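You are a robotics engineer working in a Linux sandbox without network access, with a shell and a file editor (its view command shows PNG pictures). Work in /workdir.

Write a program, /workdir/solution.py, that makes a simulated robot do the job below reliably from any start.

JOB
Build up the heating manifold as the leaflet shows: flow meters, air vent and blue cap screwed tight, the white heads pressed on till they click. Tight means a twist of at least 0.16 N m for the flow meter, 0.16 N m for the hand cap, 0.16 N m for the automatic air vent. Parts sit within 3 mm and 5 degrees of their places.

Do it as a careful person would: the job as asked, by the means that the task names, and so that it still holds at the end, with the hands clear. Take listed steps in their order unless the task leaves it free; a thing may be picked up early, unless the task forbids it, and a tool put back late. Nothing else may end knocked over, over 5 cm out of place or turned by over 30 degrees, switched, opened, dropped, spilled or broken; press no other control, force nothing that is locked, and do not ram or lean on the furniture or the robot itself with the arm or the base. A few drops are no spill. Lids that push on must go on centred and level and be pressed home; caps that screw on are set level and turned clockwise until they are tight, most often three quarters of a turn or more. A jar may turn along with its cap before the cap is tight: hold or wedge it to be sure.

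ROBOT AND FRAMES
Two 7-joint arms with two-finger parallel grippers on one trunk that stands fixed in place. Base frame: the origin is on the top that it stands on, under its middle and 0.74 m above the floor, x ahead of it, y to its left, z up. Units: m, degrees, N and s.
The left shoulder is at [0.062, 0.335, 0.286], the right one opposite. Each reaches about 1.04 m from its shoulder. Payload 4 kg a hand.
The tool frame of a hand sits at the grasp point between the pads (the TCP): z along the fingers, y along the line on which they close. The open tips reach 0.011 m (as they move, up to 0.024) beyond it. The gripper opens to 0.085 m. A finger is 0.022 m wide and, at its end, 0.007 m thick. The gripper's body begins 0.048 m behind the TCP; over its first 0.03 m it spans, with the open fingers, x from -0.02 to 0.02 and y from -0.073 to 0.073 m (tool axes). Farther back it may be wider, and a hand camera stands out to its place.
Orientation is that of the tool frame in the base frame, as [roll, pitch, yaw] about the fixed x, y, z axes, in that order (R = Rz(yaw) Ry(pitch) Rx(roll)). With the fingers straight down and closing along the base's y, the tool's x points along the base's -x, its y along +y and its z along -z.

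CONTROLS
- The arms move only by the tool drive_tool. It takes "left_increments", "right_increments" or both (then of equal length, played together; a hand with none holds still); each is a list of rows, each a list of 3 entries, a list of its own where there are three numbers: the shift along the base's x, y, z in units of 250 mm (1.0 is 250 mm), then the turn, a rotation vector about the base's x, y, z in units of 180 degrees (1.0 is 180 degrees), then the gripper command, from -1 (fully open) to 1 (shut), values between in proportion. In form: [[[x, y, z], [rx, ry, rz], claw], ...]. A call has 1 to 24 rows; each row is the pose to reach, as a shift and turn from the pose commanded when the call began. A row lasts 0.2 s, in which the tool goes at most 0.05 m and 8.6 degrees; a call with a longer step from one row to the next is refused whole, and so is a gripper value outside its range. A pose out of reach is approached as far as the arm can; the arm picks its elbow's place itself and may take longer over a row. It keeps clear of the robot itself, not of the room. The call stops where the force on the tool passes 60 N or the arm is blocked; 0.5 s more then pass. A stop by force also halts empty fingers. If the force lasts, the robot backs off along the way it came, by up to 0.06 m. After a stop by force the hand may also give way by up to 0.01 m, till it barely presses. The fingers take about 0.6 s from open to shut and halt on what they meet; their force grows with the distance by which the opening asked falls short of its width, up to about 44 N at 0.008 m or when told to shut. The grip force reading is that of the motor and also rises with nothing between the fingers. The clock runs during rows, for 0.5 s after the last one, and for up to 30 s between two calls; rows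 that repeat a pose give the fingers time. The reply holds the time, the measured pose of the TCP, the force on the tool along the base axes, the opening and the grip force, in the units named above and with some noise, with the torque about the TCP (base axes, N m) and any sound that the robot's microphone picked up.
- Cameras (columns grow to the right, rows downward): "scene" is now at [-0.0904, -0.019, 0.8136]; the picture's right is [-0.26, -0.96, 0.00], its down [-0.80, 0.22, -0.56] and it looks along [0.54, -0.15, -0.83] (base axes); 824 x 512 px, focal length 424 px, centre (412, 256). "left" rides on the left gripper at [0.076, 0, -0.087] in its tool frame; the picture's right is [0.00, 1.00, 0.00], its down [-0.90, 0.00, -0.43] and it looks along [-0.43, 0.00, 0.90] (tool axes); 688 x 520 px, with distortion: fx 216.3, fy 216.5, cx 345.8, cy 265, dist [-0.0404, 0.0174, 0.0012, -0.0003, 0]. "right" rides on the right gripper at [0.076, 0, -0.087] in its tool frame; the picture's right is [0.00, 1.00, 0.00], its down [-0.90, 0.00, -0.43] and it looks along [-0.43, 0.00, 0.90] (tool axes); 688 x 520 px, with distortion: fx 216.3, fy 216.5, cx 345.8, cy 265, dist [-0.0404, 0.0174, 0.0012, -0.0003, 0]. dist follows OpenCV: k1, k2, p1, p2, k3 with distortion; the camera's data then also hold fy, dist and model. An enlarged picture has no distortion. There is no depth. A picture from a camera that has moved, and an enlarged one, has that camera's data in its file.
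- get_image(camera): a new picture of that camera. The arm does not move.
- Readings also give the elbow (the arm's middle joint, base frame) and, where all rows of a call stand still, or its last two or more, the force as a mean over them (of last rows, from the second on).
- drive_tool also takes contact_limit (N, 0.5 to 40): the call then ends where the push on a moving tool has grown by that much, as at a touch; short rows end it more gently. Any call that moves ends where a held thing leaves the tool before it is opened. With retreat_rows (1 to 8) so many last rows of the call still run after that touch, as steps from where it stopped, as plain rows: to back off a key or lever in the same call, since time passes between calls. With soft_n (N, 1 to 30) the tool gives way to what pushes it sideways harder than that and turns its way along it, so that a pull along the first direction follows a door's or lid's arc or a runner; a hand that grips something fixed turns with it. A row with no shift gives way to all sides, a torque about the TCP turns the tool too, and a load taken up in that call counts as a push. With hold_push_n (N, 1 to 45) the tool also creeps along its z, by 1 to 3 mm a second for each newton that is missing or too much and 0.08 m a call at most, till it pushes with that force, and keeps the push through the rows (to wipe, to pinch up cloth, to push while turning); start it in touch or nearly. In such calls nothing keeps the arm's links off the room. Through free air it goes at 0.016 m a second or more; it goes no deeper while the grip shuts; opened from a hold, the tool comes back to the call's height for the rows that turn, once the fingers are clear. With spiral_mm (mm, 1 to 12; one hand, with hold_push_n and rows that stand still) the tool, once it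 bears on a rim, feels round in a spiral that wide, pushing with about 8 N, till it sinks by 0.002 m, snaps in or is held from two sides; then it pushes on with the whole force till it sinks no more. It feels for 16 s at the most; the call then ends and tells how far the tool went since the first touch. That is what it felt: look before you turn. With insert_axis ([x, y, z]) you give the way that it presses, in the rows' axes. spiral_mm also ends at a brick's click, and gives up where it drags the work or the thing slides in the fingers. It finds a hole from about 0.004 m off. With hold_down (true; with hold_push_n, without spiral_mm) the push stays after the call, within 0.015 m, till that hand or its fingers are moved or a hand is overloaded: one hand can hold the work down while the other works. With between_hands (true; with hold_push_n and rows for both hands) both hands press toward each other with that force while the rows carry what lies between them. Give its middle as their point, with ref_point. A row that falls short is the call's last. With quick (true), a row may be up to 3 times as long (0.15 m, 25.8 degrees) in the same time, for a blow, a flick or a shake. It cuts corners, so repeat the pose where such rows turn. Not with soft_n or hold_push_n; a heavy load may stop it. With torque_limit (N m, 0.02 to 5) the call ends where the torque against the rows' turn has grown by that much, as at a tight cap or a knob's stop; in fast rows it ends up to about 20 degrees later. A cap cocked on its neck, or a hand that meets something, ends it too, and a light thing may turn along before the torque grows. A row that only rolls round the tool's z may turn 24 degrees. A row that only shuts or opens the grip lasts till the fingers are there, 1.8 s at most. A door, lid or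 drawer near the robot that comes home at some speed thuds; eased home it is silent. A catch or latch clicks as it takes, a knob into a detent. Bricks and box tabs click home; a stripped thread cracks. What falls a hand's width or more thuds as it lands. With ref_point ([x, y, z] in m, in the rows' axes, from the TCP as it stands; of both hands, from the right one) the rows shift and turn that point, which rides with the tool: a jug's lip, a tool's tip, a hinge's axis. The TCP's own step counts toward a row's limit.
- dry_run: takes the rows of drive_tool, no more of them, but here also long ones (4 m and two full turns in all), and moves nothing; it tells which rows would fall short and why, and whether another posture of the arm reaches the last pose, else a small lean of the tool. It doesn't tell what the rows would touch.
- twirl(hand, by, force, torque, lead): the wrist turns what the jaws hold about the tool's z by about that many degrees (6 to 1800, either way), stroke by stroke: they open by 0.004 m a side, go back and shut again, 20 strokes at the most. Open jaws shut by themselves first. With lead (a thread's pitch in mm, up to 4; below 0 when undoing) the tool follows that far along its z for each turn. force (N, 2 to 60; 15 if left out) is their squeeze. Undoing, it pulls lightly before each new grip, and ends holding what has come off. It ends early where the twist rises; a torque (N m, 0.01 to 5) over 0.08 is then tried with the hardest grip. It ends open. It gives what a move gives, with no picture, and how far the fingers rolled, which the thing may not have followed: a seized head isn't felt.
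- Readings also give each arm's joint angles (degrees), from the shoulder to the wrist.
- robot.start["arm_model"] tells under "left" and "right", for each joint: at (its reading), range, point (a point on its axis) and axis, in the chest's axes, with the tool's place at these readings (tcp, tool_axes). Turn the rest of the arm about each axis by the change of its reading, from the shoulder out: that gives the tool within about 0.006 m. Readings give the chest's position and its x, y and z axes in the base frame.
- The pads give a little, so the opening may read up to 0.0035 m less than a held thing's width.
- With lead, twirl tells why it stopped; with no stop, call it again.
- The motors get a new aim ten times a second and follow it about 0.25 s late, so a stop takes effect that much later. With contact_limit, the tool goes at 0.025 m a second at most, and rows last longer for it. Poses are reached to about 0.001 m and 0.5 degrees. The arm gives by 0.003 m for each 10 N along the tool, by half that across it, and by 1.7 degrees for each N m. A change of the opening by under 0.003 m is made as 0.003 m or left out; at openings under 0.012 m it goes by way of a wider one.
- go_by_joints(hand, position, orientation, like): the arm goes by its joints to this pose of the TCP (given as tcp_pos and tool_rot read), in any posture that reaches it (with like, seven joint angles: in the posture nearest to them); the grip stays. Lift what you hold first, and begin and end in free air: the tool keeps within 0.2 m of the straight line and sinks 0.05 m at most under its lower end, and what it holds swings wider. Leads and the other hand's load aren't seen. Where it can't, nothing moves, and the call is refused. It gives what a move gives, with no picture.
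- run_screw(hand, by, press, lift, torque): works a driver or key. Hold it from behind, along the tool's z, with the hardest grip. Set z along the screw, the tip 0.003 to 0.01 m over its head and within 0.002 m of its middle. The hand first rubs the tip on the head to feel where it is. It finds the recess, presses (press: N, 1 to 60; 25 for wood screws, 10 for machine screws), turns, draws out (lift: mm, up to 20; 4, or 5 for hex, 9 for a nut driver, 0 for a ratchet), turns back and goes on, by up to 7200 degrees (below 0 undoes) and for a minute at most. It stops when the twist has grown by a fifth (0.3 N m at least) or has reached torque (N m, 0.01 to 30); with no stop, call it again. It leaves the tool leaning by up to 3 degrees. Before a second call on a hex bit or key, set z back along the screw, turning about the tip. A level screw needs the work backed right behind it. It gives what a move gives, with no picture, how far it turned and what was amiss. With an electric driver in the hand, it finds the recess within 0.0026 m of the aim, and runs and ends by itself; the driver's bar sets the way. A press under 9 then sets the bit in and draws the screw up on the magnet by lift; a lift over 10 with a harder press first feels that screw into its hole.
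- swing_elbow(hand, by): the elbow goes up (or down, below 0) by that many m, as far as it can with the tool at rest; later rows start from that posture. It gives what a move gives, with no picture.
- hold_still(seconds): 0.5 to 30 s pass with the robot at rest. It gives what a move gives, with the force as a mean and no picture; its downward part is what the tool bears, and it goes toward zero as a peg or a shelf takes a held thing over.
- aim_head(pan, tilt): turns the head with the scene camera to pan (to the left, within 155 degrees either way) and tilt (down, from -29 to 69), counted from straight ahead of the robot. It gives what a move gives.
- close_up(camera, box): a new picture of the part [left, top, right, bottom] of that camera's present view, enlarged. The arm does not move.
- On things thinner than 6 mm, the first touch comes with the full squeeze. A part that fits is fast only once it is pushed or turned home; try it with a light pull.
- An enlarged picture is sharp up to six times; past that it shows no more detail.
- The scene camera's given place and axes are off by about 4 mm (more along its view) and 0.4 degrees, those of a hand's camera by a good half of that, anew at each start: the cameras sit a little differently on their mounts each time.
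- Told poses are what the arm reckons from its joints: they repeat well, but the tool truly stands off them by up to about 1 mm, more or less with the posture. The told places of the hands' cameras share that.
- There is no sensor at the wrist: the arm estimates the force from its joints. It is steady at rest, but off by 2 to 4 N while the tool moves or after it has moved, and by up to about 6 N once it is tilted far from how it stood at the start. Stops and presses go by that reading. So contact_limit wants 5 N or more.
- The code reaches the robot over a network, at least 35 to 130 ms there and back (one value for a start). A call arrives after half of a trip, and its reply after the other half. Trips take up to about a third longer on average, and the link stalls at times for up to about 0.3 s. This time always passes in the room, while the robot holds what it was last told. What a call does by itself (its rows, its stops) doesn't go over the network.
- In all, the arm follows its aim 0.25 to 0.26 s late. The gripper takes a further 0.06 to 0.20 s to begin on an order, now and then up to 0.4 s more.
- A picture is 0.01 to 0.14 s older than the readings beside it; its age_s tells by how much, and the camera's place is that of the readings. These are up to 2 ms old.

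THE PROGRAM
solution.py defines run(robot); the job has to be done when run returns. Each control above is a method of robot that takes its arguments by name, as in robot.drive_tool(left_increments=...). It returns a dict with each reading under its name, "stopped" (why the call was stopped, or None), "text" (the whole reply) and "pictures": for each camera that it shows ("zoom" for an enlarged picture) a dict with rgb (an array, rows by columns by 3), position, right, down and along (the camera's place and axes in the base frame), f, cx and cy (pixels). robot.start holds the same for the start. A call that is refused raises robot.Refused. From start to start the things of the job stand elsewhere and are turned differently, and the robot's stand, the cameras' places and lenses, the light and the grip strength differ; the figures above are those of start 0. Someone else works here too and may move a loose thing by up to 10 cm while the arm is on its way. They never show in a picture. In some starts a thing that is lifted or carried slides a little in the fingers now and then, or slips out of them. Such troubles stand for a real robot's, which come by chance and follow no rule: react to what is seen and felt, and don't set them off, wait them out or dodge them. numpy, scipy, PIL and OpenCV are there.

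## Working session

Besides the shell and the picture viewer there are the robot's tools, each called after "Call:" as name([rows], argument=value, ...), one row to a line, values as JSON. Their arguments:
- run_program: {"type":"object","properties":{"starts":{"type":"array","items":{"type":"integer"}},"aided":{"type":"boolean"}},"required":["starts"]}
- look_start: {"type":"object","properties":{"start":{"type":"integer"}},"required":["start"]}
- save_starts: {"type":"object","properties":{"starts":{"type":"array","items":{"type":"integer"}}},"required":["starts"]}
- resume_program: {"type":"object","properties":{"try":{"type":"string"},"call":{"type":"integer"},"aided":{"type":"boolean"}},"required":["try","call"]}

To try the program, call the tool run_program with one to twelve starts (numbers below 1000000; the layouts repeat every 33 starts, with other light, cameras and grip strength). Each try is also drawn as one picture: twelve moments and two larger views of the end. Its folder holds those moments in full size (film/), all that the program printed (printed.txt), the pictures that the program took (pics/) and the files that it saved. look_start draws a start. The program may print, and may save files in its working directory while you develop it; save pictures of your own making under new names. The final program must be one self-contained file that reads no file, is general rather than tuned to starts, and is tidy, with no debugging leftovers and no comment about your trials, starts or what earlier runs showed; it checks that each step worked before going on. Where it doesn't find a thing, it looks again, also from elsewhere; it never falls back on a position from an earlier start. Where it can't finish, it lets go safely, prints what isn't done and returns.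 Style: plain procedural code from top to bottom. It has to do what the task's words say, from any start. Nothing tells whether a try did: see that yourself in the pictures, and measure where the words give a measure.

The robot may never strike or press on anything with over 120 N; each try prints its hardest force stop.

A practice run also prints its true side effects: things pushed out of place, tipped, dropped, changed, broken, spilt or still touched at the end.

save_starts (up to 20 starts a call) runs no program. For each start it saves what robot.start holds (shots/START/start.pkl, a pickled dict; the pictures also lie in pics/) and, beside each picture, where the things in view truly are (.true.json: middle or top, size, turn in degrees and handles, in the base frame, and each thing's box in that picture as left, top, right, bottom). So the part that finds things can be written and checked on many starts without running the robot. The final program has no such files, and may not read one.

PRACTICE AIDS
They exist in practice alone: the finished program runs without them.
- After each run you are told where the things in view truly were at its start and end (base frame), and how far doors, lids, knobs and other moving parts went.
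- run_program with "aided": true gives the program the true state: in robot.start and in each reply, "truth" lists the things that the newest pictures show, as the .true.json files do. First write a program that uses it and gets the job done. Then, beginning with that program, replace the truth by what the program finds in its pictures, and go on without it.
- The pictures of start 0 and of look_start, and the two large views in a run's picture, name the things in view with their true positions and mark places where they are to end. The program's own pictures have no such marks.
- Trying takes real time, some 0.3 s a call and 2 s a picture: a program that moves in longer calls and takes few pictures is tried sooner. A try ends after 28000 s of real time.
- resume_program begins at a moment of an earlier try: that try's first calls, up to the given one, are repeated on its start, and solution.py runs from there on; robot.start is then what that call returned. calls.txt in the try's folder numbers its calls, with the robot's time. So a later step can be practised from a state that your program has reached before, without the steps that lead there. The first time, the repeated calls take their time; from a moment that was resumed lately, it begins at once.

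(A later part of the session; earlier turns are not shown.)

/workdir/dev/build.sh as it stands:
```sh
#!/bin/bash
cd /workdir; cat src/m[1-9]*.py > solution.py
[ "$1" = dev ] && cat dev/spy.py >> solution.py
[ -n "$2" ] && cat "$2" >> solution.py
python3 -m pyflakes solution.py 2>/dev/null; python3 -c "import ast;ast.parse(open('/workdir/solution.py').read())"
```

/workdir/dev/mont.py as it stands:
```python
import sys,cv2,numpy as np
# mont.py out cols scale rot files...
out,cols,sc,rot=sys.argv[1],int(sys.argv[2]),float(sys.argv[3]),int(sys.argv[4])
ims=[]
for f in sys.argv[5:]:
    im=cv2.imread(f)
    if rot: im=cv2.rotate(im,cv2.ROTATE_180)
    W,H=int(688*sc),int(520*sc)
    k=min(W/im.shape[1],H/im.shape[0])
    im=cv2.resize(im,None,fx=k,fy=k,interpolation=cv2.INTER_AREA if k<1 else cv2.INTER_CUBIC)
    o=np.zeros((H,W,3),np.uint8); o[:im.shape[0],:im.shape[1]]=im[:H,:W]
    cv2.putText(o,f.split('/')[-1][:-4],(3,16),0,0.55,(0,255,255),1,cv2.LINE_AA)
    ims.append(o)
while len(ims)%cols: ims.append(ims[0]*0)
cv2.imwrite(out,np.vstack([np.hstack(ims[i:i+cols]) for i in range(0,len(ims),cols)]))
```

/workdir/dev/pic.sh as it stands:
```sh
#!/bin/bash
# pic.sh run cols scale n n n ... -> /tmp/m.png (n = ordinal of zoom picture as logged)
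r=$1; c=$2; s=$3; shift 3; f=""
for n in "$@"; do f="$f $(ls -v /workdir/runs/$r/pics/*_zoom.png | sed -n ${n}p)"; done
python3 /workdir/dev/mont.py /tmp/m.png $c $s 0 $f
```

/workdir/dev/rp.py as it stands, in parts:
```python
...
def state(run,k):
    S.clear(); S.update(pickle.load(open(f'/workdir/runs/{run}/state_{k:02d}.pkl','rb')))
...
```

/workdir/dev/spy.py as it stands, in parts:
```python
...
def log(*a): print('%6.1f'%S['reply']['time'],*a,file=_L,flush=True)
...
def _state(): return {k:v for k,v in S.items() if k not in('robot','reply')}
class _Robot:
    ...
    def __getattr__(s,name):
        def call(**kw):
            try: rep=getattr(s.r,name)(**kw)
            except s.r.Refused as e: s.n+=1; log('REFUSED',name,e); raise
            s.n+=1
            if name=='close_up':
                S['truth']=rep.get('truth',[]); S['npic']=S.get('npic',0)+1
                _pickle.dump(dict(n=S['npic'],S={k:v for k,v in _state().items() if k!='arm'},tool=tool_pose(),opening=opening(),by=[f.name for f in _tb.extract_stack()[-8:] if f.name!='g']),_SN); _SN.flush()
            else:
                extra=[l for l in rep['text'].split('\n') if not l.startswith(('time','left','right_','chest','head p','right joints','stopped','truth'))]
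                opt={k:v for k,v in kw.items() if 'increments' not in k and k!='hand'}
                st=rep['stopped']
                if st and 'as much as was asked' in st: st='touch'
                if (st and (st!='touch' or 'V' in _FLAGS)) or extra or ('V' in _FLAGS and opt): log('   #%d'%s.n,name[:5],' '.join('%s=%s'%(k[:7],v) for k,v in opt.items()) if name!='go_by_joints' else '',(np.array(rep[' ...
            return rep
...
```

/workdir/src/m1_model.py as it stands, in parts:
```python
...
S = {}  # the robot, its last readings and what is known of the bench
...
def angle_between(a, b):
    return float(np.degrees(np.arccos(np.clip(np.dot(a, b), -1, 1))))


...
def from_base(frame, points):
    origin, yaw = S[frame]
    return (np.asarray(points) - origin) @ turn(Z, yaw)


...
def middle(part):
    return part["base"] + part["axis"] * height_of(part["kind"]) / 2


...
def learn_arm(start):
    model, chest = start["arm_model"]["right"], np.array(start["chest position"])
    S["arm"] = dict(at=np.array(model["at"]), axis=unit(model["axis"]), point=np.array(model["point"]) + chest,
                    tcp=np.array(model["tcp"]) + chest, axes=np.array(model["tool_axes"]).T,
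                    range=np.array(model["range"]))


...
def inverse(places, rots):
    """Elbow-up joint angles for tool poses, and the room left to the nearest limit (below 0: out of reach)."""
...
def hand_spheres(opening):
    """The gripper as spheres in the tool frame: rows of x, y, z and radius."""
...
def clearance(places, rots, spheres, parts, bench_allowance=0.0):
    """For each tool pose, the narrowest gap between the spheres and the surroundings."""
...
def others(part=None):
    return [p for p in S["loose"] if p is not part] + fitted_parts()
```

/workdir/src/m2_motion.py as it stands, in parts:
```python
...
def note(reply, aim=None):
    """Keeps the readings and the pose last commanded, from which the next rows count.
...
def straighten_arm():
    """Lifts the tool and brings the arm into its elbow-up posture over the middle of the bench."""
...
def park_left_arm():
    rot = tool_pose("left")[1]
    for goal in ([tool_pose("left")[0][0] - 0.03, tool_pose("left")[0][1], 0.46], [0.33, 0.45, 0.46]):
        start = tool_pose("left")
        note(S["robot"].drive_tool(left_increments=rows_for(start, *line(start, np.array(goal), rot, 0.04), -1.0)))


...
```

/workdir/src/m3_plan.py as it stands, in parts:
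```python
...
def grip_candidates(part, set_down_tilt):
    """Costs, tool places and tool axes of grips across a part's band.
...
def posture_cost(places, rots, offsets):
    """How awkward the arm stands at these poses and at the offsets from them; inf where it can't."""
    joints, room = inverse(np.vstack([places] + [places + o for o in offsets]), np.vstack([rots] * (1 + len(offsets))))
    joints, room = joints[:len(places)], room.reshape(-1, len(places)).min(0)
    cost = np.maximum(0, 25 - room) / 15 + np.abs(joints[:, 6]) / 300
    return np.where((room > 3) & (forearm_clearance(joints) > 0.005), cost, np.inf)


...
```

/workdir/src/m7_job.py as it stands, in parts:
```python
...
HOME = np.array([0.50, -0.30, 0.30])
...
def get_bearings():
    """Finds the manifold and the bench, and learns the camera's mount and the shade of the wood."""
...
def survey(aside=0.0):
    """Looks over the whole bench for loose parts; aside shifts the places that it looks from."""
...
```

```bash
cd /workdir; grep -n -B6 -A8 "60 N\|passes 60\|force on the tool" runs/031_start0/log.txt | cut -c1-220 | head -60; echo; grep -n -B8 -A8 "robot's body" runs/031_start14/log.txt | cut -c1-330 | head -50
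```

```text
203-1025.7 picked True w 0.016
204-1027.7 over port True in hand truth-est [-0.  -0.6  0.4] tilt 1/0 pic 77
205-1027.7    #381 drive contact=7 [ 460.2 -161.5  104.3] F [1.4, 0.8, 1.1] w 0.016 touch 
206-1031.4    #382 drive hold_pu=30 [ 461.1 -161.1  104.5] F [-6.6, -1.4, 28.6] w 0.016  
207-1033.5 pushed in False True base-port [ 0.8  0.6 -9. ]
208-1039.8    #389 drive contact=7 [ 461.  -160.6  107.9] F [1.8, -0.7, 2.6] w 0.0 touch 
209:1042.7    #390 drive hold_pu=45 [ 463.3 -161.   107.9] F [-0.3, 1.3, 2.5] w 0.0 stopped in row 7 (right hand): the force on the tool passed its limit at 60 N (the reading ['stops so far: 1, the hardest at 60 N']
210:1044.5    #391 drive  [ 462.6 -161.1  132. ] F [0.3, 0.9, -0.8] w 0.0  ['stops so far: 1, the hardest at 60 N']
211-1045.4 felt ('valve insert', 'blue', 1) [-0.5 -0.5]
212-1045.4 == ('valve insert', 'blue', 2) call 391
213:1045.4    #392 drive  [ 444.2 -161.9  164.7] F [1.4, -1.0, -0.7] w 0.0  ['stops so far: 1, the hardest at 60 N']
214-1046.3 port blue 2 origin [ 518.8 -121.8    0. ] truth-est [-0.8  0.8  0. ]
215:1046.3    #394 drive  [ 654.1 -297.3  104.5] F [0.8, -0.5, 1.0] w 0.0  ['stops so far: 1, the hardest at 60 N']
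216-1049.3 look insert@[-120.   92.] t0 -> insert@[-120.   93.] t0 q0.95 s0.86 truth-est [-0.7  0.5  0. ] tilt 0/0 pic 79
217-1049.3 grip then None w 16 cost 0.0 margin 13.5 gap 7 lean 0 call 395
218:1049.3    #396 drive  [ 730.1 -297.7   93. ] F [0.4, -0.1, 0.9] w 0.03  ['stops so far: 1, the hardest at 60 N']
219:1051.4    #398 drive contact=12 [ 729.2 -297.3   33. ] F [1.6, -0.2, 2.2] w 0.03  ['stops so far: 1, the hardest at 60 N']
220:1054.5    #399 drive  [ 730.1 -297.4   34.1] F [0.4, -0.8, 3.2] w 0.0155  ['stops so far: 1, the hardest at 60 N']
221:1056.6    #400 drive  [ 729.7 -297.6   57.3] F [1.7, -0.6, -1.1] w 0.0155  ['stops so far: 1, the hardest at 60 N']
222-1057.5 picked True w 0.0155
223:1057.5    #401 drive  [ 518.3 -162.6  135.9] F [0.8, 0.4, 1.4] w 0.0155  ['stops so far: 1, the hardest at 60 N']
224-1060.0 over port True in hand truth-est [-0.9 -0.4  0.2] tilt 0/0 pic 81
225:1060.0    #403 drive contact=7 [ 519.  -161.   104.5] F [0.9, 0.6, 2.9] w 0.0155 touch ['stops so far: 1, the hardest at 60 N']
226:1063.5    #404 drive hold_pu=30 [ 519.5 -160.8  104.2] F [-6.7, -1.3, 30.0] w 0.0155  ['stops so far: 1, the hardest at 60 N']
227-1065.8 pushed in False True base-port [ 0.9  1.  -9.9]
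228:1065.8    #405 drive  [ 519.6 -160.8  104.2] F [-0.2, 1.2, 8.0] w 0.0155  ['stops so far: 1, the hardest at 60 N']
229:1066.5    #406 drive  [ 519.3 -161.   104.2] F [1.2, 2.2, 2.3] w 0.0155  ['stops so far: 1, the hardest at 60 N']
230:1067.3    #407 drive  [ 519.  -162.2  104.3] F [1.6, 0.6, 1.7] w 0.0256  ['stops so far: 1, the hardest at 60 N']
231:1068.4    #408 drive  [ 518.5 -162.5  134.1] F [0.4, 0.9, -1.1] w 0.0256  ['stops so far: 1, the hardest at 60 N']
232:1069.4    #409 drive  [ 519.4 -161.2  133. ] F [0.3, 0.6, 0.7] w 0.0  ['stops so far: 1, the hardest at 60 N']
233:1070.7    #410 drive  [ 519.4 -161.2  133.1] F [0.3, 0.5, 0.7] w 0.0  ['stops so far: 1, the hardest at 60 N']
234:1071.7    #411 drive contact=7 [ 519.3 -160.6  107.8] F [1.0, 0.3, 2.0] w 0.0 touch ['stops so far: 1, the hardest at 60 N']
235:1074.5    #412 drive hold_pu=45 [ 520.1 -160.4  107.4] F [-9.1, -4.0, 43.8] w 0.0  ['stops so far: 1, the hardest at 60 N']
236:1076.7    #413 drive  [ 519.4 -160.5  109.1] F [1.4, 0.8, -0.3] w 0.0  ['stops so far: 1, the hardest at 60 N']
237:1077.6    #414 drive  [ 519.9 -161.6  134.4] F [0.5, -0.2, -0.9] w 0.0  ['stops so far: 1, the hardest at 60 N']
238-1078.6 felt ('valve insert', 'blue', 2) [-0.6 -1. ]
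239-1078.6 == ('valve insert', 'blue', 3) call 414
240:1078.6    #415 drive  [ 506.4 -186.   163.7] F [0.9, 0.8, -3.3] w 0.0  ['stops so far: 1, the hardest at 60 N']
241-1079.6 port blue 3 origin [ 518.7 -121.1    0. ] truth-est [-0.7  0.2  0. ]
242:1079.6    #417 drive  [ 332.8 -133.4  103.7] F [1.1, 0.3, -1.2] w 0.0  ['stops so far: 1, the hardest at 60 N']
243-1084.0 look insert@[-530.  181.] t0 -> insert@[-531.  182.] t0 q0.93 s0.86 truth-est [0.1 0.  0. ] tilt 0/0 pic 83
244-1084.0 grip then None w 16 cost 1.1 margin 17.7 gap 7 lean 0 call 418
245:1084.0    #419 drive  [ 319.7 -207.6   93.2] F [0.3, 0.5, -0.6] w 0.03  ['stops so far: 1, the hardest at 60 N']
246:1089.2    #421 drive contact=12 [ 318.4 -207.5   32.9] F [0.9, -1.5, 2.1] w 0.03  ['stops so far: 1, the hardest at 60 N']
247:1092.7    #422 drive  [ 318.5 -207.5   33. ] F [0.9, -1.5, 2.3] w 0.0155  ['stops so far: 1, the hardest at 60 N']
248:1094.0    #423 drive  [ 318.9 -207.5   58.4] F [2.0, -0.5, -1.7] w 0.0155  ['stops so far: 1, the hardest at 60 N']
249-1095.2 picked True w 0.0155
250:1095.2    #424 drive  [ 577.1 -161.2  134.7] F [1.5, -1.2, 0.5] w 0.0155  ['stops so far: 1, the hardest at 60 N']
251-1098.0 over port True in hand truth-est [-0.2 -0.9  0.3] tilt 0/0 pic 85
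252:1098.0    #426 drive contact=7 [ 575.9 -161.1  104.4] F [-0.3, 0.0, 2.2] w 0.0155 touch ['stops so far: 1, the hardest at 60 N']
253:1101.5    #427 drive hold_pu=30 [ 576.1 -161.1  104.4] F [-9.8, -3.4, 29.2] w 0.0155  ['stops so far: 1, the hardest at 60 N']
254-1103.6 pushed in False True base-port [-0.1  0.7 -8.6]
255:1103.6    #428 drive  [ 576.1 -161.1  104.4] F [-3.1, -1.1, 10.6] w 0.0155  ['stops so far: 1, the hardest at 60 N']
256:1104.4    #429 drive  [ 576.1 -161.1  104.4] F [-0.7, -0.3, 4.1] w 0.0155  ['stops so far: 1, the hardest at 60 N']
257:1105.1    #430 drive  [ 576.1 -161.3  103.3] F [1.1, -0.3, 1.1] w 0.0256  ['stops so far: 1, the hardest at 60 N']
258:1106.3    #431 drive  [ 576.3 -161.7  132.6] F [0.9, -0.9, -0.8] w 0.0256  ['stops so far: 1, the hardest at 60 N']
259:1107.2    #432 drive  [ 576.3 -161.8  132.6] F [0.9, -0.9, -0.6] w 0.0  ['stops so far: 1, the hardest at 60 N']
260:1108.5    #433 drive  [ 576.3 -161.8  132.6] F [1.0, -0.9, -0.6] w 0.0  ['stops so far: 1, the hardest at 60 N']
261:1109.5    #434 drive contact=7 [ 576.3 -161.5  107.8] F [1.0, -1.1, 1.5] w 0.0 touch ['stops so far: 1, the hardest at 60 N']
262:1112.3    #435 drive hold_pu=45 [ 578.4 -160.   107.6] F [-12.7, -4.8, 46.1] w 0.0  ['stops so far: 1, the hardest at 60 N']

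112- 559.8    #219 drive contact=12 [304.9 -97.4  30.1] F [0.6, -1.1, 0.6] w 0.0437  
113- 565.2 picked True w 0.0296
114- 570.4    #223 drive contact=6 [ 344.7 -144.7   29.9] F [-0.2, 0.3, 1.9] w 0.0296 touch 
115- 575.6 set meter@[-518.  255.] t101
116- 576.8 look meter@[-518.  255.] t101 -> meter@[-519.  256.] t101 q0.92 s0.67 truth-est [-0. -1. -0.] tilt 101/101 pic 48
117- 576.8 grip then 0 w 30 cost 6.9 margin 11.4 gap 7 lean 41 call 227
118- 585.0    #231 drive contact=12 [ 332.1 -132.8   27.2] F [-0.2, -1.0, -1.3] w 0.0437  
119- 590.8 picked True w 0.03
120: 590.8    #234 drive  [ 139.5 -293.2   58.1] F [0.6, 0.5, -1.4] w 0.03  ["right hand out of reach, approached as far as the arm can: row 23 (row 23: the arm would meet the robot's body; short by 0.012 m and 9.0 degrees)"]
121- 596.3 REFUSED drive_tool row 1 steps farther than a row can; nothing moved
122- 613.1 survey 11 of 12 head@[-407.  121.] t90; head@[-175.   79.] t90; thermometer@[-214.  144.] t0; vent@[-56.  53.] t90; cap@[-79. 233.] t0; ring@[-287.   86.] t0; insert@[-276.  152.] t0; insert@[-339.  135.] t0; ring@[-594.  136.] t0; ring@[-487.  328.] t0; insert@[-613.   28.] t0
123- 628.5 port red 3 origin [ 518.2 -118.9    0. ] truth-est [-0.2 -1.1  0. ]
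124- 631.8    #255 drive contact=6 [ 499.1 -357.5   23.7] F [-1.4, 0.2, 3.0] w 0.03 touch 
125- 636.8 set meter@[-353.   45.] t0
126- 641.7 look meter@[-353.   45.] t0 -> meter@[-353.   46.] t0 q0.97 s0.78 truth-est [-0.6 -0.5  0. ] tilt 0/0 pic 59
127- 641.7 grip then None w 30 cost 0.0 margin 12.6 gap 7 lean 0 call 259
128- 644.7    #262 drive contact=12 [ 496.7 -342.    26.6] F [0.8, -1.3, 0.7] w 0.0437  
```

```bash
cd /workdir; grep -h -E "felt|pushed in|rolled" runs/031_start{0,1,7}/log.txt | cut -c1-130
```

```text
 104.9 pushed in False True base-port [ 0.2  1.4 -8.5]
 118.3 felt ('seat bush', 'red', 1) [8.2 0. ]
 139.8 pushed in False True base-port [ 1.3  0.9 -6.4]
 152.9 felt ('seat bush', 'red', 2) [10.9  0.1]
 178.0 pushed in False True base-port [ 0.1  0.8 -7.8]
 192.9 felt ('seat bush', 'red', 3) [9.5 0. ]
 273.1 rolled (150, 10) sank 0.60 base-port [-1.6 -0.1 -2.8]
 275.9    #148 twirl by=1800 force=15 torque=0.25 lead=1.5 [458.9 -80.7 132. ] F [1.1, 0.9, -0.1] w 0.0444  ['fingers rolled: 770.
 335.7    #149 twirl by=1800 force=15 torque=0.25 lead=1.5 [459.2 -80.4 131.5] F [-0.1, 0.1, 0.6] w 0.0444 the twist at the wrist 
 368.8 felt ('flow meter', 'red', 1) [0.6 0.6]
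 439.0 rolled (150, 10) sank 0.40 base-port [-0.2  0.5 -2.4]
 441.9    #195 twirl by=1800 force=15 torque=0.25 lead=1.5 [517.5 -80.2 133. ] F [-0.2, -0.3, 1.0] w 0.0444  ['fingers rolled: 760
 501.5    #196 twirl by=1800 force=15 torque=0.25 lead=1.5 [517.3 -80.6 132.7] F [1.6, 0.8, -0.1] w 0.0444 the twist at the wrist 
 534.6 felt ('flow meter', 'red', 2) [0.4 0.4]
 613.0 rolled (150, 10) sank 0.70 base-port [-0.5  0.7 -2.9]
 616.2    #242 twirl by=1800 force=15 torque=0.25 lead=1.5 [575.4 -80.8 129.9] F [2.0, -0.2, 0.7] w 0.0444 the twist at the wrist 
 704.6 felt ('flow meter', 'red', 3) [0.3 0.3]
 728.7 pushed in False True base-port [ 0.4  0.3 11.2]
 742.0 felt ('lock ring', 'red', 1) [0.5 0.2]
 767.9 pushed in False True base-port [-0.4  0.3 11.7]
 782.1 felt ('lock ring', 'red', 2) [0.5 0.3]
 828.6 pushed in False True base-port [-0.3  0.5 11.4]
 844.7 felt ('lock ring', 'red', 3) [0.5 0.2]
 898.5 rolled (150, 10) sank 0.70 base-port [-0.3  0.9 -2.7]
 901.6    #357 twirl by=1800 force=15 torque=0.25 lead=1.5 [633.6 -80.6 146.4] F [1.1, 0.0, 2.0] w 0.0508  ['fingers rolled: 740.0
 962.1    #358 twirl by=1800 force=15 torque=0.25 lead=1.5 [633.7 -80.8 146.1] F [1.5, -0.6, 0.3] w 0.0508 the twist at the wrist 
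1005.4 felt ('air vent', 'red', 4) [-0.6 -0.6]
1033.5 pushed in False True base-port [ 0.8  0.6 -9. ]
1045.4 felt ('valve insert', 'blue', 1) [-0.5 -0.5]
1065.8 pushed in False True base-port [ 0.9  1.  -9.9]
1078.6 felt ('valve insert', 'blue', 2) [-0.6 -1. ]
1103.6 pushed in False True base-port [-0.1  0.7 -8.6]
1117.1 felt ('valve insert', 'blue', 3) [-0.6 -0.8]
1141.7 rolled (150, 10) sank 1.00 base-port [-1.   0.3 -3.2]
1144.3    #456 twirl by=1800 force=15 torque=0.25 lead=1.5 [ 516.3 -160.7  107.5] F [0.9, -0.5, -0.4] w 0.0472  ['stops so far: 1,
1205.5    #457 twirl by=1800 force=15 torque=0.25 lead=1.5 [ 517.6 -161.5  107.1] F [1.8, 0.4, 0.7] w 0.0463 the twist at the wris
1238.9 felt ('hand cap', 'blue', 2) [0.6 0.6]
1284.9 pushed in False True base-port [ 1.1 -0.6 -7.2]
1297.6 felt ('actuator head', 'blue', 1) [ 0.  -0.2]
1348.6 pushed in False True base-port [ 1.2  1.7 -7.2]
1362.5 felt ('actuator head', 'blue', 3) [1.  0.6]
1402.7 pushed in False True base-port [  0.    0.3 -18.1]
1415.5 felt ('thermometer', 'blue', 4) [-0.6 -0.7]
 103.0 pushed in False True base-port [ 0.3  1.  -8.9]
 116.8 felt ('seat bush', 'red', 1) [8.6 0. ]
 139.2 pushed in False True base-port [ 0.5  0.9 -8. ]
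 152.6 felt ('seat bush', 'red', 2) [9.1 0.2]
 172.8 pushed in False True base-port [ 0.9  0.6 -6.5]
 187.0 felt ('seat bush', 'red', 3) [11.   0.2]
 274.8 rolled (150, 10) sank 0.70 base-port [-0.9 -0.2 -3.1]
 278.3    #149 twirl by=1800 force=15 torque=0.25 lead=1.5 [458.  -91.9 131.7] F [0.5, 0.6, -2.2] w 0.0444  ['fingers rolled: 770.
 337.9    #150 twirl by=1800 force=15 torque=0.25 lead=1.5 [458.  -92.2 131.5] F [1.6, -0.5, -0.4] w 0.0444 the twist at the wrist
 370.7 felt ('flow meter', 'red', 1) [0.4 0.4]
 467.5 rolled (150, 10) sank 0.80 base-port [-0.5  0.4 -2.9]
 470.8    #200 twirl by=1800 force=15 torque=0.25 lead=1.5 [515.8 -94.6 129.3] F [-0.4, -1.5, -0.9] w 0.0444 the twist at the wris
 560.0 felt ('flow meter', 'red', 2) [0.5 0.5]
 696.6 rolled (150, 10) sank 0.90 base-port [-0.3  0.6 -3.2]
 699.9    #276 twirl by=1800 force=15 torque=0.25 lead=1.5 [574.1 -97.8 129.4] F [1.7, -0.1, 0.5] w 0.0444 the twist at the wrist 
 788.0 felt ('flow meter', 'red', 3) [0.2 0.2]
 814.4 pushed in False True base-port [ 0.1  0.  10.9]
 827.9 felt ('lock ring', 'red', 1) [0.4 0.1]
 850.5 pushed in False True base-port [ 0.1  0.5 11.2]
 865.1 felt ('lock ring', 'red', 2) [0.7 0.4]
 892.0 pushed in False True base-port [-0.1  0.2 11.2]
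 906.1 felt ('lock ring', 'red', 3) [0.5 0.3]
1009.0 rolled (150, 10) sank 0.90 base-port [-0.7  0.3 -0.7]
1012.1    #408 twirl by=1800 force=15 torque=0.25 lead=1.5 [ 631.6 -100.7  145.6] F [1.6, -1.2, 0.6] w 0.0504  ['fingers rolled: 7
1072.5    #409 twirl by=1800 force=15 torque=0.25 lead=1.5 [631.7 -99.9 145.7] F [-1.1, -0.8, 0.1] w 0.0496 the twist at the wrist
1106.4 felt ('air vent', 'red', 4) [-0.5 -0.5]
1127.4 pushed in False True base-port [-0.1  0.7 -9.3]
1140.5 felt ('valve insert', 'blue', 1) [-0.3 -1.3]
1161.4 pushed in False True base-port [-0.5 -0.  -7.9]
1174.5 felt ('valve insert', 'blue', 2) [-0.3 -1. ]
1194.4 pushed in False True base-port [ 0.3  0.1 -8.9]
1207.7 felt ('valve insert', 'blue', 3) [-0.5 -0.8]
1231.1 rolled (150, 10) sank 0.50 base-port [ 0.2  0.6 -2.8]
1233.7    #502 twirl by=1800 force=15 torque=0.25 lead=1.5 [ 512.3 -174.4  106.6] F [1.5, -1.3, 1.0] w 0.0476  ['fingers rolled: 7
1294.4    #503 twirl by=1800 force=15 torque=0.25 lead=1.5 [ 511.7 -174.8  105.8] F [1.0, -1.4, 0.3] w 0.0476 the twist at the wri
1327.5 felt ('hand cap', 'blue', 2) [0.4 0.4]
1398.5 pushed in False True base-port [ 0.3  0.4 -7.3]
1411.2 felt ('actuator head', 'blue', 1) [0.7 0. ]
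1472.1 pushed in False True base-port [ 1.7  0.5 -7.3]
1486.9 felt ('actuator head', 'blue', 3) [0.9 0.5]
1526.5 pushed in False True base-port [  0.4   0.3 -18.1]
1539.2 felt ('thermometer', 'blue', 4) [-0.4 -0.5]
 102.5 pushed in False True base-port [ 0.3  1.  -8.9]
 116.2 felt ('seat bush', 'red', 1) [ 8.3 -0.1]
 136.5 pushed in False True base-port [ 0.9  0.9 -9.2]
 152.4 felt ('seat bush', 'red', 2) [8.  0.4]
 172.5 pushed in False True base-port [ 0.1  1.  -9. ]
 188.1 felt ('seat bush', 'red', 3) [7.9 0.1]
 262.4 rolled (150, 10) sank 0.60 base-port [-2.1 -1.1 -2.8]
 266.0    #151 twirl by=1800 force=15 torque=0.25 lead=1.5 [447.  -87.7 132.2] F [0.7, -1.0, -1.2] w 0.0444  ['fingers rolled: 770
 326.4    #152 twirl by=1800 force=15 torque=0.25 lead=1.5 [446.7 -87.7 131.6] F [-0.2, -0.7, 0.0] w 0.0444 the twist at the wrist
 359.3 felt ('flow meter', 'red', 1) [0.4 0.4]
 412.5 rolled (150, 10) sank 0.70 base-port [-0.6 -0.2 -3.1]
 415.8    #187 twirl by=1800 force=15 torque=0.25 lead=1.5 [504.  -92.9 130. ] F [-0.7, -0.7, -1.4] w 0.0439  ['fingers rolled: 76
 475.4    #188 twirl by=1800 force=15 torque=0.25 lead=1.5 [504.5 -93.4 129.6] F [1.6, -2.3, 1.4] w 0.066 the twist at the wrist r
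 514.0 felt ('flow meter', 'red', 2) [0.4 0.4]
 565.5 rolled (150, 10) sank 0.90 base-port [-0.5 -0.1 -3. ]
 568.8    #223 twirl by=1800 force=15 torque=0.25 lead=1.5 [562.1 -97.9 131. ] F [-1.4, -1.5, -1.6] w 0.0444 the twist at the wris
 656.9 felt ('flow meter', 'red', 3) [0.3 0.3]
 680.5 pushed in False True base-port [ 0.1  0.4 11.3]
 694.7 felt ('lock ring', 'red', 1) [0.4 0.2]
 718.6 pushed in False True base-port [ 0.2  0.3 11.1]
 732.9 felt ('lock ring', 'red', 2) [0.4 0.2]
 758.2 pushed in False True base-port [-0.2  0.1 11.2]
 772.7 felt ('lock ring', 'red', 3) [0.4 0.2]
 840.9 rolled (150, 10) sank 0.60 base-port [ 0.1 -0.7 -1.2]
 844.0    #335 twirl by=1800 force=15 torque=0.25 lead=1.5 [ 620.4 -103.7  145.2] F [0.1, -1.2, -1.0] w 0.0504  ['fingers rolled: 
 904.0    #336 twirl by=1800 force=15 torque=0.25 lead=1.5 [ 620.8 -103.3  144.7] F [-0.7, -1.2, -1.3] w 0.0504 the twist at the w
 947.2 felt ('air vent', 'red', 4) [-0.7 -0.7]
 968.9 pushed in False True base-port [ 0.6  0.7 -9.1]
 982.5 felt ('valve insert', 'blue', 1) [-0.3 -1.1]
1005.6 pushed in False True base-port [ 0.4  0.4 -7.4]
1018.8 felt ('valve insert', 'blue', 2) [-0.6 -1. ]
1056.2 pushed in False True base-port [ 0.3  0.4 -8.4]
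1069.1 felt ('valve insert', 'blue', 3) [-0.5 -1.3]
1094.4 rolled (150, 10) sank 0.30 base-port [-1.5  0.3 -2.3]
1098.9 rolled (-150, 6) sank -0.40 base-port [ 0.3  0.9 -1.9]
1121.4 rolled (150, 10) sank 0.40 base-port [-1.5  0.5 -2.3]
1124.1    #443 twirl by=1800 force=15 torque=0.25 lead=1.5 [ 498.1 -173.5  107.8] F [-0.2, 0.2, -0.6] w 0.0473  ['fingers rolled: 
1184.3    #444 twirl by=1800 force=15 torque=0.25 lead=1.5 [ 498.1 -173.5  107.5] F [-0.4, -0.9, -1.9] w 0.0463 the twist at the w
1218.0 felt ('hand cap', 'blue', 2) [0.4 0.4]
1242.1 pushed in False True base-port [ 1.7  1.  -7.3]
1257.0 felt ('actuator head', 'blue', 1) [1.5 0.2]
1317.1 pushed in False True base-port [ 1.5  1.1 -7.6]
1331.6 felt ('actuator head', 'blue', 3) [1.4 0.4]
1369.5 pushed in False True base-port [  0.2   0.6 -18.4]
1383.2 felt ('thermometer', 'blue', 4) [-0.5 -0.6]
```

```bash
cd /workdir; grep -E "ring@\[-48|FAILED|mount" runs/031_start14/log.txt | cut -c1-200 | head -20; grep -n "look ring@\[-48" runs/031_start14/log.txt | head -3
```

```text
  36.8 mount [-1.64, 1.55, 0.79, -0.04, -0.23, -0.02] manifold [ 518.2 -119.3    0. ] 0.04 bench [ 849.1 -387.2    0. ] 0.04
  55.3 survey 17 of 17 head@[-407.  121.] t90; head@[-176.   78.] t90; thermometer@[-214.  144.] t0; meter@[-534.   97.] t101; ring@[-287.   86.] t0; vent@[-56.  53.] t90; meter@[-412.   38.] t101; ca
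 613.1 survey 11 of 12 head@[-407.  121.] t90; head@[-175.   79.] t90; thermometer@[-214.  144.] t0; vent@[-56.  53.] t90; cap@[-79. 233.] t0; ring@[-287.   86.] t0; insert@[-276.  152.] t0; insert@[-
 883.9 look ring@[-487.  328.] t0 -> ring@[-487.  327.] t0 q1.00 s0.85 truth-est [-0.3 -0.9  0. ] tilt 0/0 pic 73
 883.9 FAILED the fingers can't get at the lock ring call 344 pic 73
 904.0 survey 9 of 9 head@[-406.  121.] t90; head@[-175.   79.] t90; thermometer@[-214.  144.] t0; vent@[-56.  53.] t90; cap@[-79. 234.] t0; insert@[-276.  152.] t0; insert@[-339.  135.] t0; ring@[-48
 922.8 look ring@[-487.  328.] t0 -> ring@[-487.  327.] t0 q1.00 s0.86 truth-est [-0.4 -1.1  0. ] tilt 0/0 pic 83
 922.8 FAILED the fingers can't get at the lock ring call 366 pic 83
 942.4 survey 9 of 9 head@[-406.  121.] t90; head@[-175.   78.] t90; thermometer@[-214.  144.] t0; vent@[-56.  53.] t90; cap@[-79. 233.] t0; insert@[-339.  135.] t0; insert@[-275.  152.] t0; ring@[-48
 963.6 look ring@[-486.  327.] t0 -> ring@[-486.  327.] t0 q1.00 s0.85 truth-est [-0.2 -0.9  0. ] tilt 0/0 pic 93
 963.6 FAILED the fingers can't get at the lock ring call 388 pic 93
 984.1 survey 9 of 9 head@[-406.  121.] t90; head@[-175.   79.] t90; thermometer@[-214.  144.] t0; vent@[-56.  53.] t90; cap@[-79. 233.] t0; insert@[-339.  135.] t0; insert@[-276.  152.] t0; ring@[-48
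1005.0 look ring@[-486.  328.] t0 -> ring@[-486.  327.] t0 q1.00 s0.85 truth-est [-0.5 -1.1  0. ] tilt 0/0 pic 103
1005.0 FAILED the fingers can't get at the lock ring call 410 pic 103
1025.8 survey 9 of 9 head@[-406.  121.] t90; head@[-175.   78.] t90; thermometer@[-214.  144.] t0; vent@[-56.  53.] t90; cap@[-79. 233.] t0; insert@[-339.  135.] t0; insert@[-276.  152.] t0; ring@[-48
1046.3 look ring@[-486.  327.] t0 -> ring@[-486.  327.] t0 q1.00 s0.85 truth-est [-0.5 -1.   0. ] tilt 0/0 pic 113
1046.3 FAILED the fingers can't get at the lock ring call 432 pic 113
1066.0 survey 9 of 9 head@[-407.  121.] t90; head@[-176.   79.] t90; thermometer@[-214.  144.] t0; vent@[-56.  53.] t90; cap@[-80. 233.] t0; insert@[-339.  135.] t0; insert@[-276.  152.] t0; ring@[-48
1086.7 look ring@[-487.  328.] t0 -> ring@[-486.  327.] t0 q1.00 s0.85 truth-est [-0.7 -1.3  0. ] tilt 0/0 pic 123
1086.7 FAILED the fingers can't get at the lock ring call 454 pic 123
180: 883.9 look ring@[-487.  328.] t0 -> ring@[-487.  327.] t0 q1.00 s0.85 truth-est [-0.3 -0.9  0. ] tilt 0/0 pic 73
184: 922.8 look ring@[-487.  328.] t0 -> ring@[-487.  327.] t0 q1.00 s0.86 truth-est [-0.4 -1.1  0. ] tilt 0/0 pic 83
188: 963.6 look ring@[-486.  327.] t0 -> ring@[-486.  327.] t0 q1.00 s0.85 truth-est [-0.2 -0.9  0. ] tilt 0/0 pic 93
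```

```bash
cd /workdir; dev/pic.sh 031_start14 2 0.8 73 74; ls runs/031_start14 runs/031_start14/film shots/14 shots/14/pics; cat dev/t_plan.py
```

```text
runs/031_start14:
calls.txt
film
film.png
log.txt
pics
printed.txt
snaps.pkl
solution.py
state_00.pkl
state_01.pkl
state_02.pkl
state_03.pkl
state_04.pkl
state_05.pkl
state_06.pkl
state_07.pkl
state_08.pkl

runs/031_start14/film:
00_0s.png
01_31s.png
02_92s.png
03_116s.png
04_147s.png
05_184s.png
06_255s.png
07_387s.png
08_570s.png
09_755s.png
10_1043s.png
11_1174s.png

shots/14:
pics
start.pkl

shots/14/pics:
000_left.json
000_left.png
000_left.true.json
000_right.json
000_right.png
000_right.true.json
000_scene.json
000_scene.png
000_scene.true.json
import pickle,json,sys,time,glob
for m in ['m1_model','m2_motion','m3_plan']: exec(open(f'/workdir/src/{m}.py').read())
NAME={'automatic air vent':'air vent','dial thermometer':'thermometer'}
SHIFT={1:(0,0),7:(0,0),9:(0,-50),22:(0,0),24:(-50,0),27:(0,-100),28:(50,-100),32:(0,0)}
def from_truth(t):
    k=NAME.get(t['name'],t['name']); ax=turn(Z,t['yaw'])@turn(Y,t['tilt'])@Z
    return make_part(k,np.array(t['centre'])-ax*height_of(k)/2,ax)
def setup(s):
    st=pickle.load(open(f'/workdir/shots/{s}/start.pkl','rb')); learn_arm(st)
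    T={}
    for f in glob.glob(f'/workdir/shots/{s}/pics/*.true.json'):
        for t in json.load(open(f))['things']: T[(t['name'],tuple(t['centre']))]=t
    m=[t for t in T.values() if t['name']=='heating manifold'][0]
    S['manifold']=(np.array([*m['centre'][:2],0])-turn(Z,m['yaw'])@X*0.006,m['yaw'])
    d=np.array(SHIFT[s%33])*MM if s%33 in SHIFT else S['manifold'][0][:2]-[0.518,-0.12]
    S['bench']=(np.array([0.850+d[0],-0.390+d[1],0]),0.0)
    S['loose']=[from_truth(t) for t in T.values() if NAME.get(t['name'],t['name']) in KINDS]; S['fitted']=[]
    return st
if __name__=='__main__':
  order=list(KINDS)
  for s in range(int(sys.argv[1]),int(sys.argv[2])):
    setup(s); out=[]; t0=time.time()
    for p in sorted(S['loose'],key=lambda p:order.index(p['kind'])):
        txt=''; p0=p
        for step in range(5):
            g=choose_grip(p)
            if not g: txt+=' FAIL'+str((from_base('bench',middle(p))*1e3).round()[:2])+'%.0f/%.0f'%(angle_between(p['axis'],Z),np.degrees(np.arctan2(*p['axis'][1::-1]))); break
            if g['margin']<0.004: txt+='(m%.0f g%.0f)'%(g['margin']*1e3,(g['opening']-width_of(p['kind']))*500)
            if g['set_down_tilt'] is None: break
            S['loose']=[q for q in S['loose'] if q is not p]
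            o=choose_set_down(in_tool(p,g['place'],g['rot']),g['set_down_tilt'],middle(p))
            if not o: txt+=' NOSET'; break
            txt+='U' if g['set_down_tilt']==0 else 'L'
            p=o['part']; S['loose'].append(p)
        if txt: out.append(p['kind'][-4:]+':'+txt)
        S['loose']=[q for q in S['loose'] if q is not p]
    print(s,'%.0fs'%(time.time()-t0),' '.join(out),flush=True)
```

View /tmp/m.png

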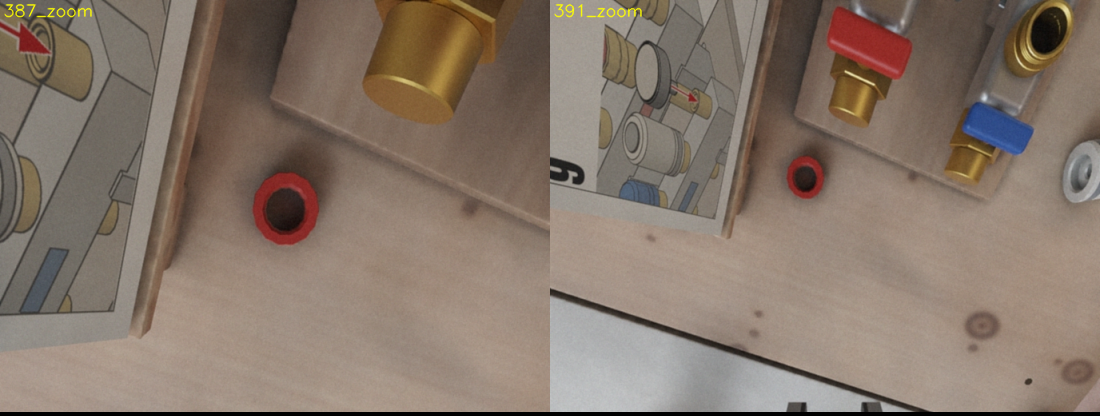

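```bash
cd /workdir; cat > /tmp/t1.py <<'E'
exec(open('/workdir/dev/rp.py').read())
state('031_start14',8)
p=[p for p in S['loose'] if p['kind']=='lock ring'][0]
print(from_base('bench',middle(p))*1e3, from_base('manifold',middle(p))*1e3, middle(p), S['arm']['range'])
for sdt in (None,0):
    f=grip_candidates(p,sdt)
    c,P,R=(np.array([x[i] for x in f]) for i in range(3))
    m=clearance(P,R,hand_spheres(0.029),others(p),0.008)
    m2=np.min([clearance(P-s*0.06*R[:,:,2],R,hand_spheres(0.031),others(p),0.008) for s in (0,.25,.6,1)],0)
    pc=posture_cost(P,R,[-0.06*R[:,:,2]])
    q,room=inverse(P,R); q2,room2=inverse(P-0.06*R[:,:,2],R)
    print(sdt,len(f),(m>0.001).sum(),(m2>0.001).sum(),np.isfinite(pc).sum())
    for i in np.argsort(-m2)[:25]: print('  m %.1f %.1f pc %.1f room %.0f %.0f lean %.0f from %.0f'%(m[i]*1e3,m2[i]*1e3,pc[i],room[i],room2[i],angle_between(R[i][:,2],-Z),np.degrees(np.arctan2(-R[i][1,2],-R[i][0,2]))),R[i][:,0],q[i].round(0))
    ok=np.flatnonzero(np.isfinite(pc))
    for i in ok[np.argsort(-m2[ok])[:5]]: print(' ok m %.1f %.1f pc %.1f room %.0f %.0f lean %.0f from %.0f'%(m[i]*1e3,m2[i]*1e3,pc[i],room[i],room2[i],angle_between(R[i][:,2],-Z),np.degrees(np.arctan2(-R[i][1,2],-R[i][0,2]))),R[i][:,0],q[i].round(0))
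E
python3 /tmp/t1.py
```

```text
[-486.7   328.03    6.  ] [-154.92   59.66    6.  ] [ 0.36 -0.06  0.01] [[-175.  175.]
 [-126.  126.]
 [-175.  175.]
 [   2.  145.]
 [-175.  175.]
 [-117.  117.]
 [-175.  175.]]
None 60 0 0 58
  m -4.0 -4.0 pc 0.5 room 23 32 lean 0 from 180 [ 0.41 -0.91  0.  ] [  41.   38.    0.  114.    0.   28. -107.]
  m -4.5 -4.8 pc 0.5 room 22 32 lean 0 from 180 [ 0.41 -0.91  0.  ] [  41.   39.    0.  114.    0.   27. -107.]
  m -6.5 -6.5 pc 0.6 room 23 32 lean 0 from 180 [ 0.21 -0.98  0.  ] [  41.   38.    0.  114.    0.   28. -119.]
  m -7.8 -7.6 pc 0.5 room 22 32 lean 0 from 180 [ 0.59 -0.81  0.  ] [ 41.  39.   0. 114.   0.  27. -95.]
  m -8.2 -8.2 pc 0.6 room 22 32 lean 0 from 180 [ 0.21 -0.98  0.  ] [  41.   39.    0.  114.    0.   27. -119.]
  m -8.7 -9.1 pc 0.5 room 23 32 lean 0 from 180 [ 0.59 -0.81  0.  ] [ 41.  38.   0. 114.   0.  28. -95.]
  m -10.7 -10.1 pc 0.6 room 23 32 lean 0 from 0 [ 0. -1.  0.] [  41.   38.    0.  114.    0.   28. -131.]
  m -10.7 -10.5 pc 0.6 room 22 32 lean 0 from 0 [ 0. -1.  0.] [  41.   39.    0.  114.    0.   27. -131.]
  m -10.3 -11.7 pc 0.4 room 23 32 lean 0 from 180 [ 0.74 -0.67  0.  ] [ 41.  38.   0. 114.   0.  28. -83.]
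  m -10.8 -11.7 pc 0.5 room 23 32 lean 0 from -0 [-0.74  0.67  0.  ] [ 41.  38.   0. 114.   0.  28.  97.]
  m -10.3 -11.7 pc inf room -4 -4 lean 0 from 0 [-0.74 -0.67  0.  ] [  41.   38.    0.  114.    0.   28. -179.]
  m -12.2 -12.2 pc 0.2 room 23 32 lean 0 from -180 [0.74 0.67 0.  ] [ 41.  38.   0. 114.   0.  28.   1.]
  m -11.6 -12.9 pc inf room -4 -4 lean 0 from 0 [-0.74 -0.67  0.  ] [  41.   39.    0.  114.    0.   27. -179.]
  m -11.6 -12.9 pc 0.5 room 22 32 lean 0 from -0 [-0.74  0.67  0.  ] [ 41.  39.   0. 114.   0.  27.  97.]
  m -11.6 -12.9 pc 0.5 room 22 32 lean 0 from 180 [ 0.74 -0.67  0.  ] [ 41.  39.   0. 114.   0.  27. -83.]
  m -13.3 -12.9 pc 0.9 room 20 20 lean 0 from 0 [-0.41 -0.91  0.  ] [  41.   38.    0.  114.    0.   28. -155.]
  m -13.3 -12.9 pc 1.7 room 8 8 lean 0 from 0 [-0.59 -0.81  0.  ] [  41.   38.    0.  114.    0.   28. -167.]
  m -13.3 -12.9 pc 0.6 room 23 32 lean 0 from 0 [-0.21 -0.98  0.  ] [  41.   38.    0.  114.    0.   28. -143.]
  m -13.4 -13.4 pc 0.2 room 22 32 lean 0 from -180 [0.74 0.67 0.  ] [ 41.  39.   0. 114.   0.  27.   1.]
  m -15.4 -15.3 pc 1.8 room 6 6 lean 0 from 0 [-0.87 -0.5   0.  ] [ 41.  38.   0. 114.   0.  28. 169.]
  m -15.4 -15.3 pc 0.2 room 23 32 lean 0 from -180 [0.87 0.5  0.  ] [ 41.  38.   0. 114.   0.  28. -11.]
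  m -15.5 -15.3 pc 0.4 room 23 32 lean 0 from 180 [ 0.87 -0.5   0.  ] [ 41.  38.   0. 114.   0.  28. -71.]
  m -15.5 -15.3 pc 0.5 room 23 32 lean 0 from -0 [-0.87  0.5   0.  ] [ 41.  38.   0. 114.   0.  28. 109.]
  m -15.8 -15.4 pc 1.7 room 8 8 lean 0 from 0 [-0.59 -0.81  0.  ] [  41.   39.    0.  114.    0.   27. -167.]
  m -15.8 -15.4 pc 0.7 room 22 32 lean 0 from 0 [-0.21 -0.98  0.  ] [  41.   39.    0.  114.    0.   27. -143.]
 ok m -4.0 -4.0 pc 0.5 room 23 32 lean 0 from 180 [ 0.41 -0.91  0.  ] [  41.   38.    0.  114.    0.   28. -107.]
 ok m -4.5 -4.8 pc 0.5 room 22 32 lean 0 from 180 [ 0.41 -0.91  0.  ] [  41.   39.    0.  114.    0.   27. -107.]
 ok m -6.5 -6.5 pc 0.6 room 23 32 lean 0 from 180 [ 0.21 -0.98  0.  ] [  41.   38.    0.  114.    0.   28. -119.]
 ok m -7.8 -7.6 pc 0.5 room 22 32 lean 0 from 180 [ 0.59 -0.81  0.  ] [ 41.  39.   0. 114.   0.  27. -95.]
 ok m -8.2 -8.2 pc 0.6 room 22 32 lean 0 from 180 [ 0.21 -0.98  0.  ] [  41.   39.    0.  114.    0.   27. -119.]
0 690 17 17 491
  m 10.5 10.6 pc inf room -12 -99 lean 60 from -150 [0.43 0.25 0.87] [ 65.  84.   0. 157. 147. 113. 147.]
  m 10.5 10.6 pc inf room -136 -99 lean 60 from -138 [0.37 0.33 0.87] [  40.   90.    0.  160.    2. -131.    2.]
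  m 10.5 10.6 pc inf room -12 -99 lean 60 from -126 [0.29 0.4  0.87] [  17.   84.    0.  157. -146.  111. -145.]
  m 10.2 10.3 pc inf room -11 -22 lean 50 from -126 [0.38 0.52 0.77] [  24.   66.    0.  156. -157.   88. -160.]
  m 8.4 8.4 pc inf room -11 -22 lean 50 from -126 [-0.38 -0.52 -0.77] [  24.   66.    0.  156. -157.   88.   20.]
  m 7.6 7.9 pc inf room -104 -132 lean 50 from -138 [0.48 0.43 0.77] [ 41.  70.   0. 159.   1. -99.   1.]
  m 7.6 7.9 pc inf room -104 -132 lean 50 from -138 [-0.48 -0.43 -0.77] [  41.   70.    0.  159.    1.  -99. -179.]
  m 5.8 5.4 pc inf room -99 -99 lean 40 from -126 [-0.45 -0.62 -0.64] [  32.   25.    0.  144.  -56.    8. -100.]
  m 5.8 5.4 pc inf room -99 -99 lean 40 from -126 [0.45 0.62 0.64] [ 32.  25.   0. 144. -56.   8.  80.]
  m 5.6 5.4 pc inf room -12 -22 lean 50 from -150 [-0.56 -0.32 -0.77] [ 59.  66.   0. 157. 159.  89. -19.]
  m 5.6 5.4 pc inf room -12 -22 lean 50 from -150 [0.56 0.32 0.77] [ 59.  66.   0. 157. 159.  89. 161.]
  m 4.8 4.7 pc inf room -68 -66 lean 40 from -138 [-0.57 -0.51 -0.64] [  41.   51.    0.  153.    1.  -63. -180.]
  m 4.8 4.7 pc inf room -68 -66 lean 40 from -138 [0.57 0.51 0.64] [ 41.  51.   0. 153.   1. -63.   0.]
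  m 4.2 4.2 pc inf room -5 -11 lean 60 from -162 [0.48 0.15 0.87] [ 79.  73.   0. 150. 131.  86. 143.]
  m 3.3 3.5 pc inf room -5 -11 lean 50 from -114 [-0.26 -0.59 -0.77] [  12.   60.    0.  150. -139.   71.   25.]
  m 3.3 3.5 pc inf room -5 -11 lean 50 from -114 [0.26 0.59 0.77] [  12.   60.    0.  150. -139.   71. -155.]
  m 2.5 2.6 pc inf room -5 -10 lean 60 from -114 [0.2  0.46 0.87] [   4.   73.    0.  150. -130.   84. -143.]
  m 1.0 0.4 pc inf room -38 -29 lean 30 from -138 [0.64 0.58 0.5 ] [ 41.  39.   0. 144.   1. -33.   0.]
  m 1.0 0.4 pc inf room -38 -29 lean 30 from -138 [-0.64 -0.58 -0.5 ] [  41.   39.    0.  144.    1.  -33. -180.]
  m 0.1 -0.2 pc inf room -39 -30 lean 30 from -138 [-0.64 -0.58 -0.5 ] [  41.   40.    0.  144.    1.  -34. -180.]
  m 0.1 -0.2 pc inf room -39 -30 lean 30 from -138 [0.64 0.58 0.5 ] [ 41.  40.   0. 144.   1. -34.   0.]
  m 0.3 -0.5 pc inf room -37 -99 lean 30 from -126 [0.51 0.7  0.5 ] [ 34.  39.   0. 143.  19. -32.   2.]
  m 0.3 -0.5 pc inf room -37 -99 lean 30 from -126 [-0.51 -0.7  -0.5 ] [  34.   39.    0.  143.   19.  -32. -178.]
  m -0.5 -1.2 pc inf room -37 -99 lean 30 from -126 [0.51 0.7  0.5 ] [ 34.  40.   0. 143.  19. -32.   2.]
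  m -0.5 -1.2 pc inf room -37 -99 lean 30 from -126 [-0.51 -0.7  -0.5 ] [  34.   40.    0.  143.   19.  -32. -178.]
 ok m -4.0 -4.0 pc 0.5 room 23 32 lean 0 from 180 [ 0.41 -0.91  0.  ] [  41.   38.    0.  114.    0.   28. -107.]
 ok m -4.5 -4.8 pc 0.5 room 22 32 lean 0 from 180 [ 0.41 -0.91  0.  ] [  41.   39.    0.  114.    0.   27. -107.]
 ok m -5.5 -5.6 pc 0.3 room 24 33 lean 10 from -54 [ 0.58 -0.8  -0.17] [ 35.  39.   0. 115. -21.  29. -70.]
 ok m -5.5 -5.6 pc 0.4 room 24 33 lean 10 from -54 [-0.58  0.8   0.17] [ 35.  39.   0. 115. -21.  29. 110.]
 ok m -6.5 -6.5 pc 0.6 room 23 32 lean 0 from 180 [ 0.21 -0.98  0.  ] [  41.   38.    0.  114.    0.   28. -119.]
```

```bash
cd /workdir; cat > /tmp/x_survey.py <<'E'

def run(robot):
    S['reply']=robot.start; robot=_Robot(robot)
    S.update(robot=robot, held=None, width=0.0, loose=[], done=[], mount=np.zeros(6), manifold=None, home=HOME)
    S["lens"] = {key: robot.start["pictures"]["right"][key] for key in ("f", "cx", "cy")}
    note(robot.start); learn_arm(robot.start)
    park_left_arm(); straighten_arm(); get_bearings(); survey()
    _pickle.dump(_state(),open('state_00.pkl','wb')); log('end')
E
sed -i "s/'stopped','truth'))\]/'stopped','truth','stops so'))]/" dev/spy.py; dev/build.sh dev /tmp/x_survey.py
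```

```text
(no output)
```

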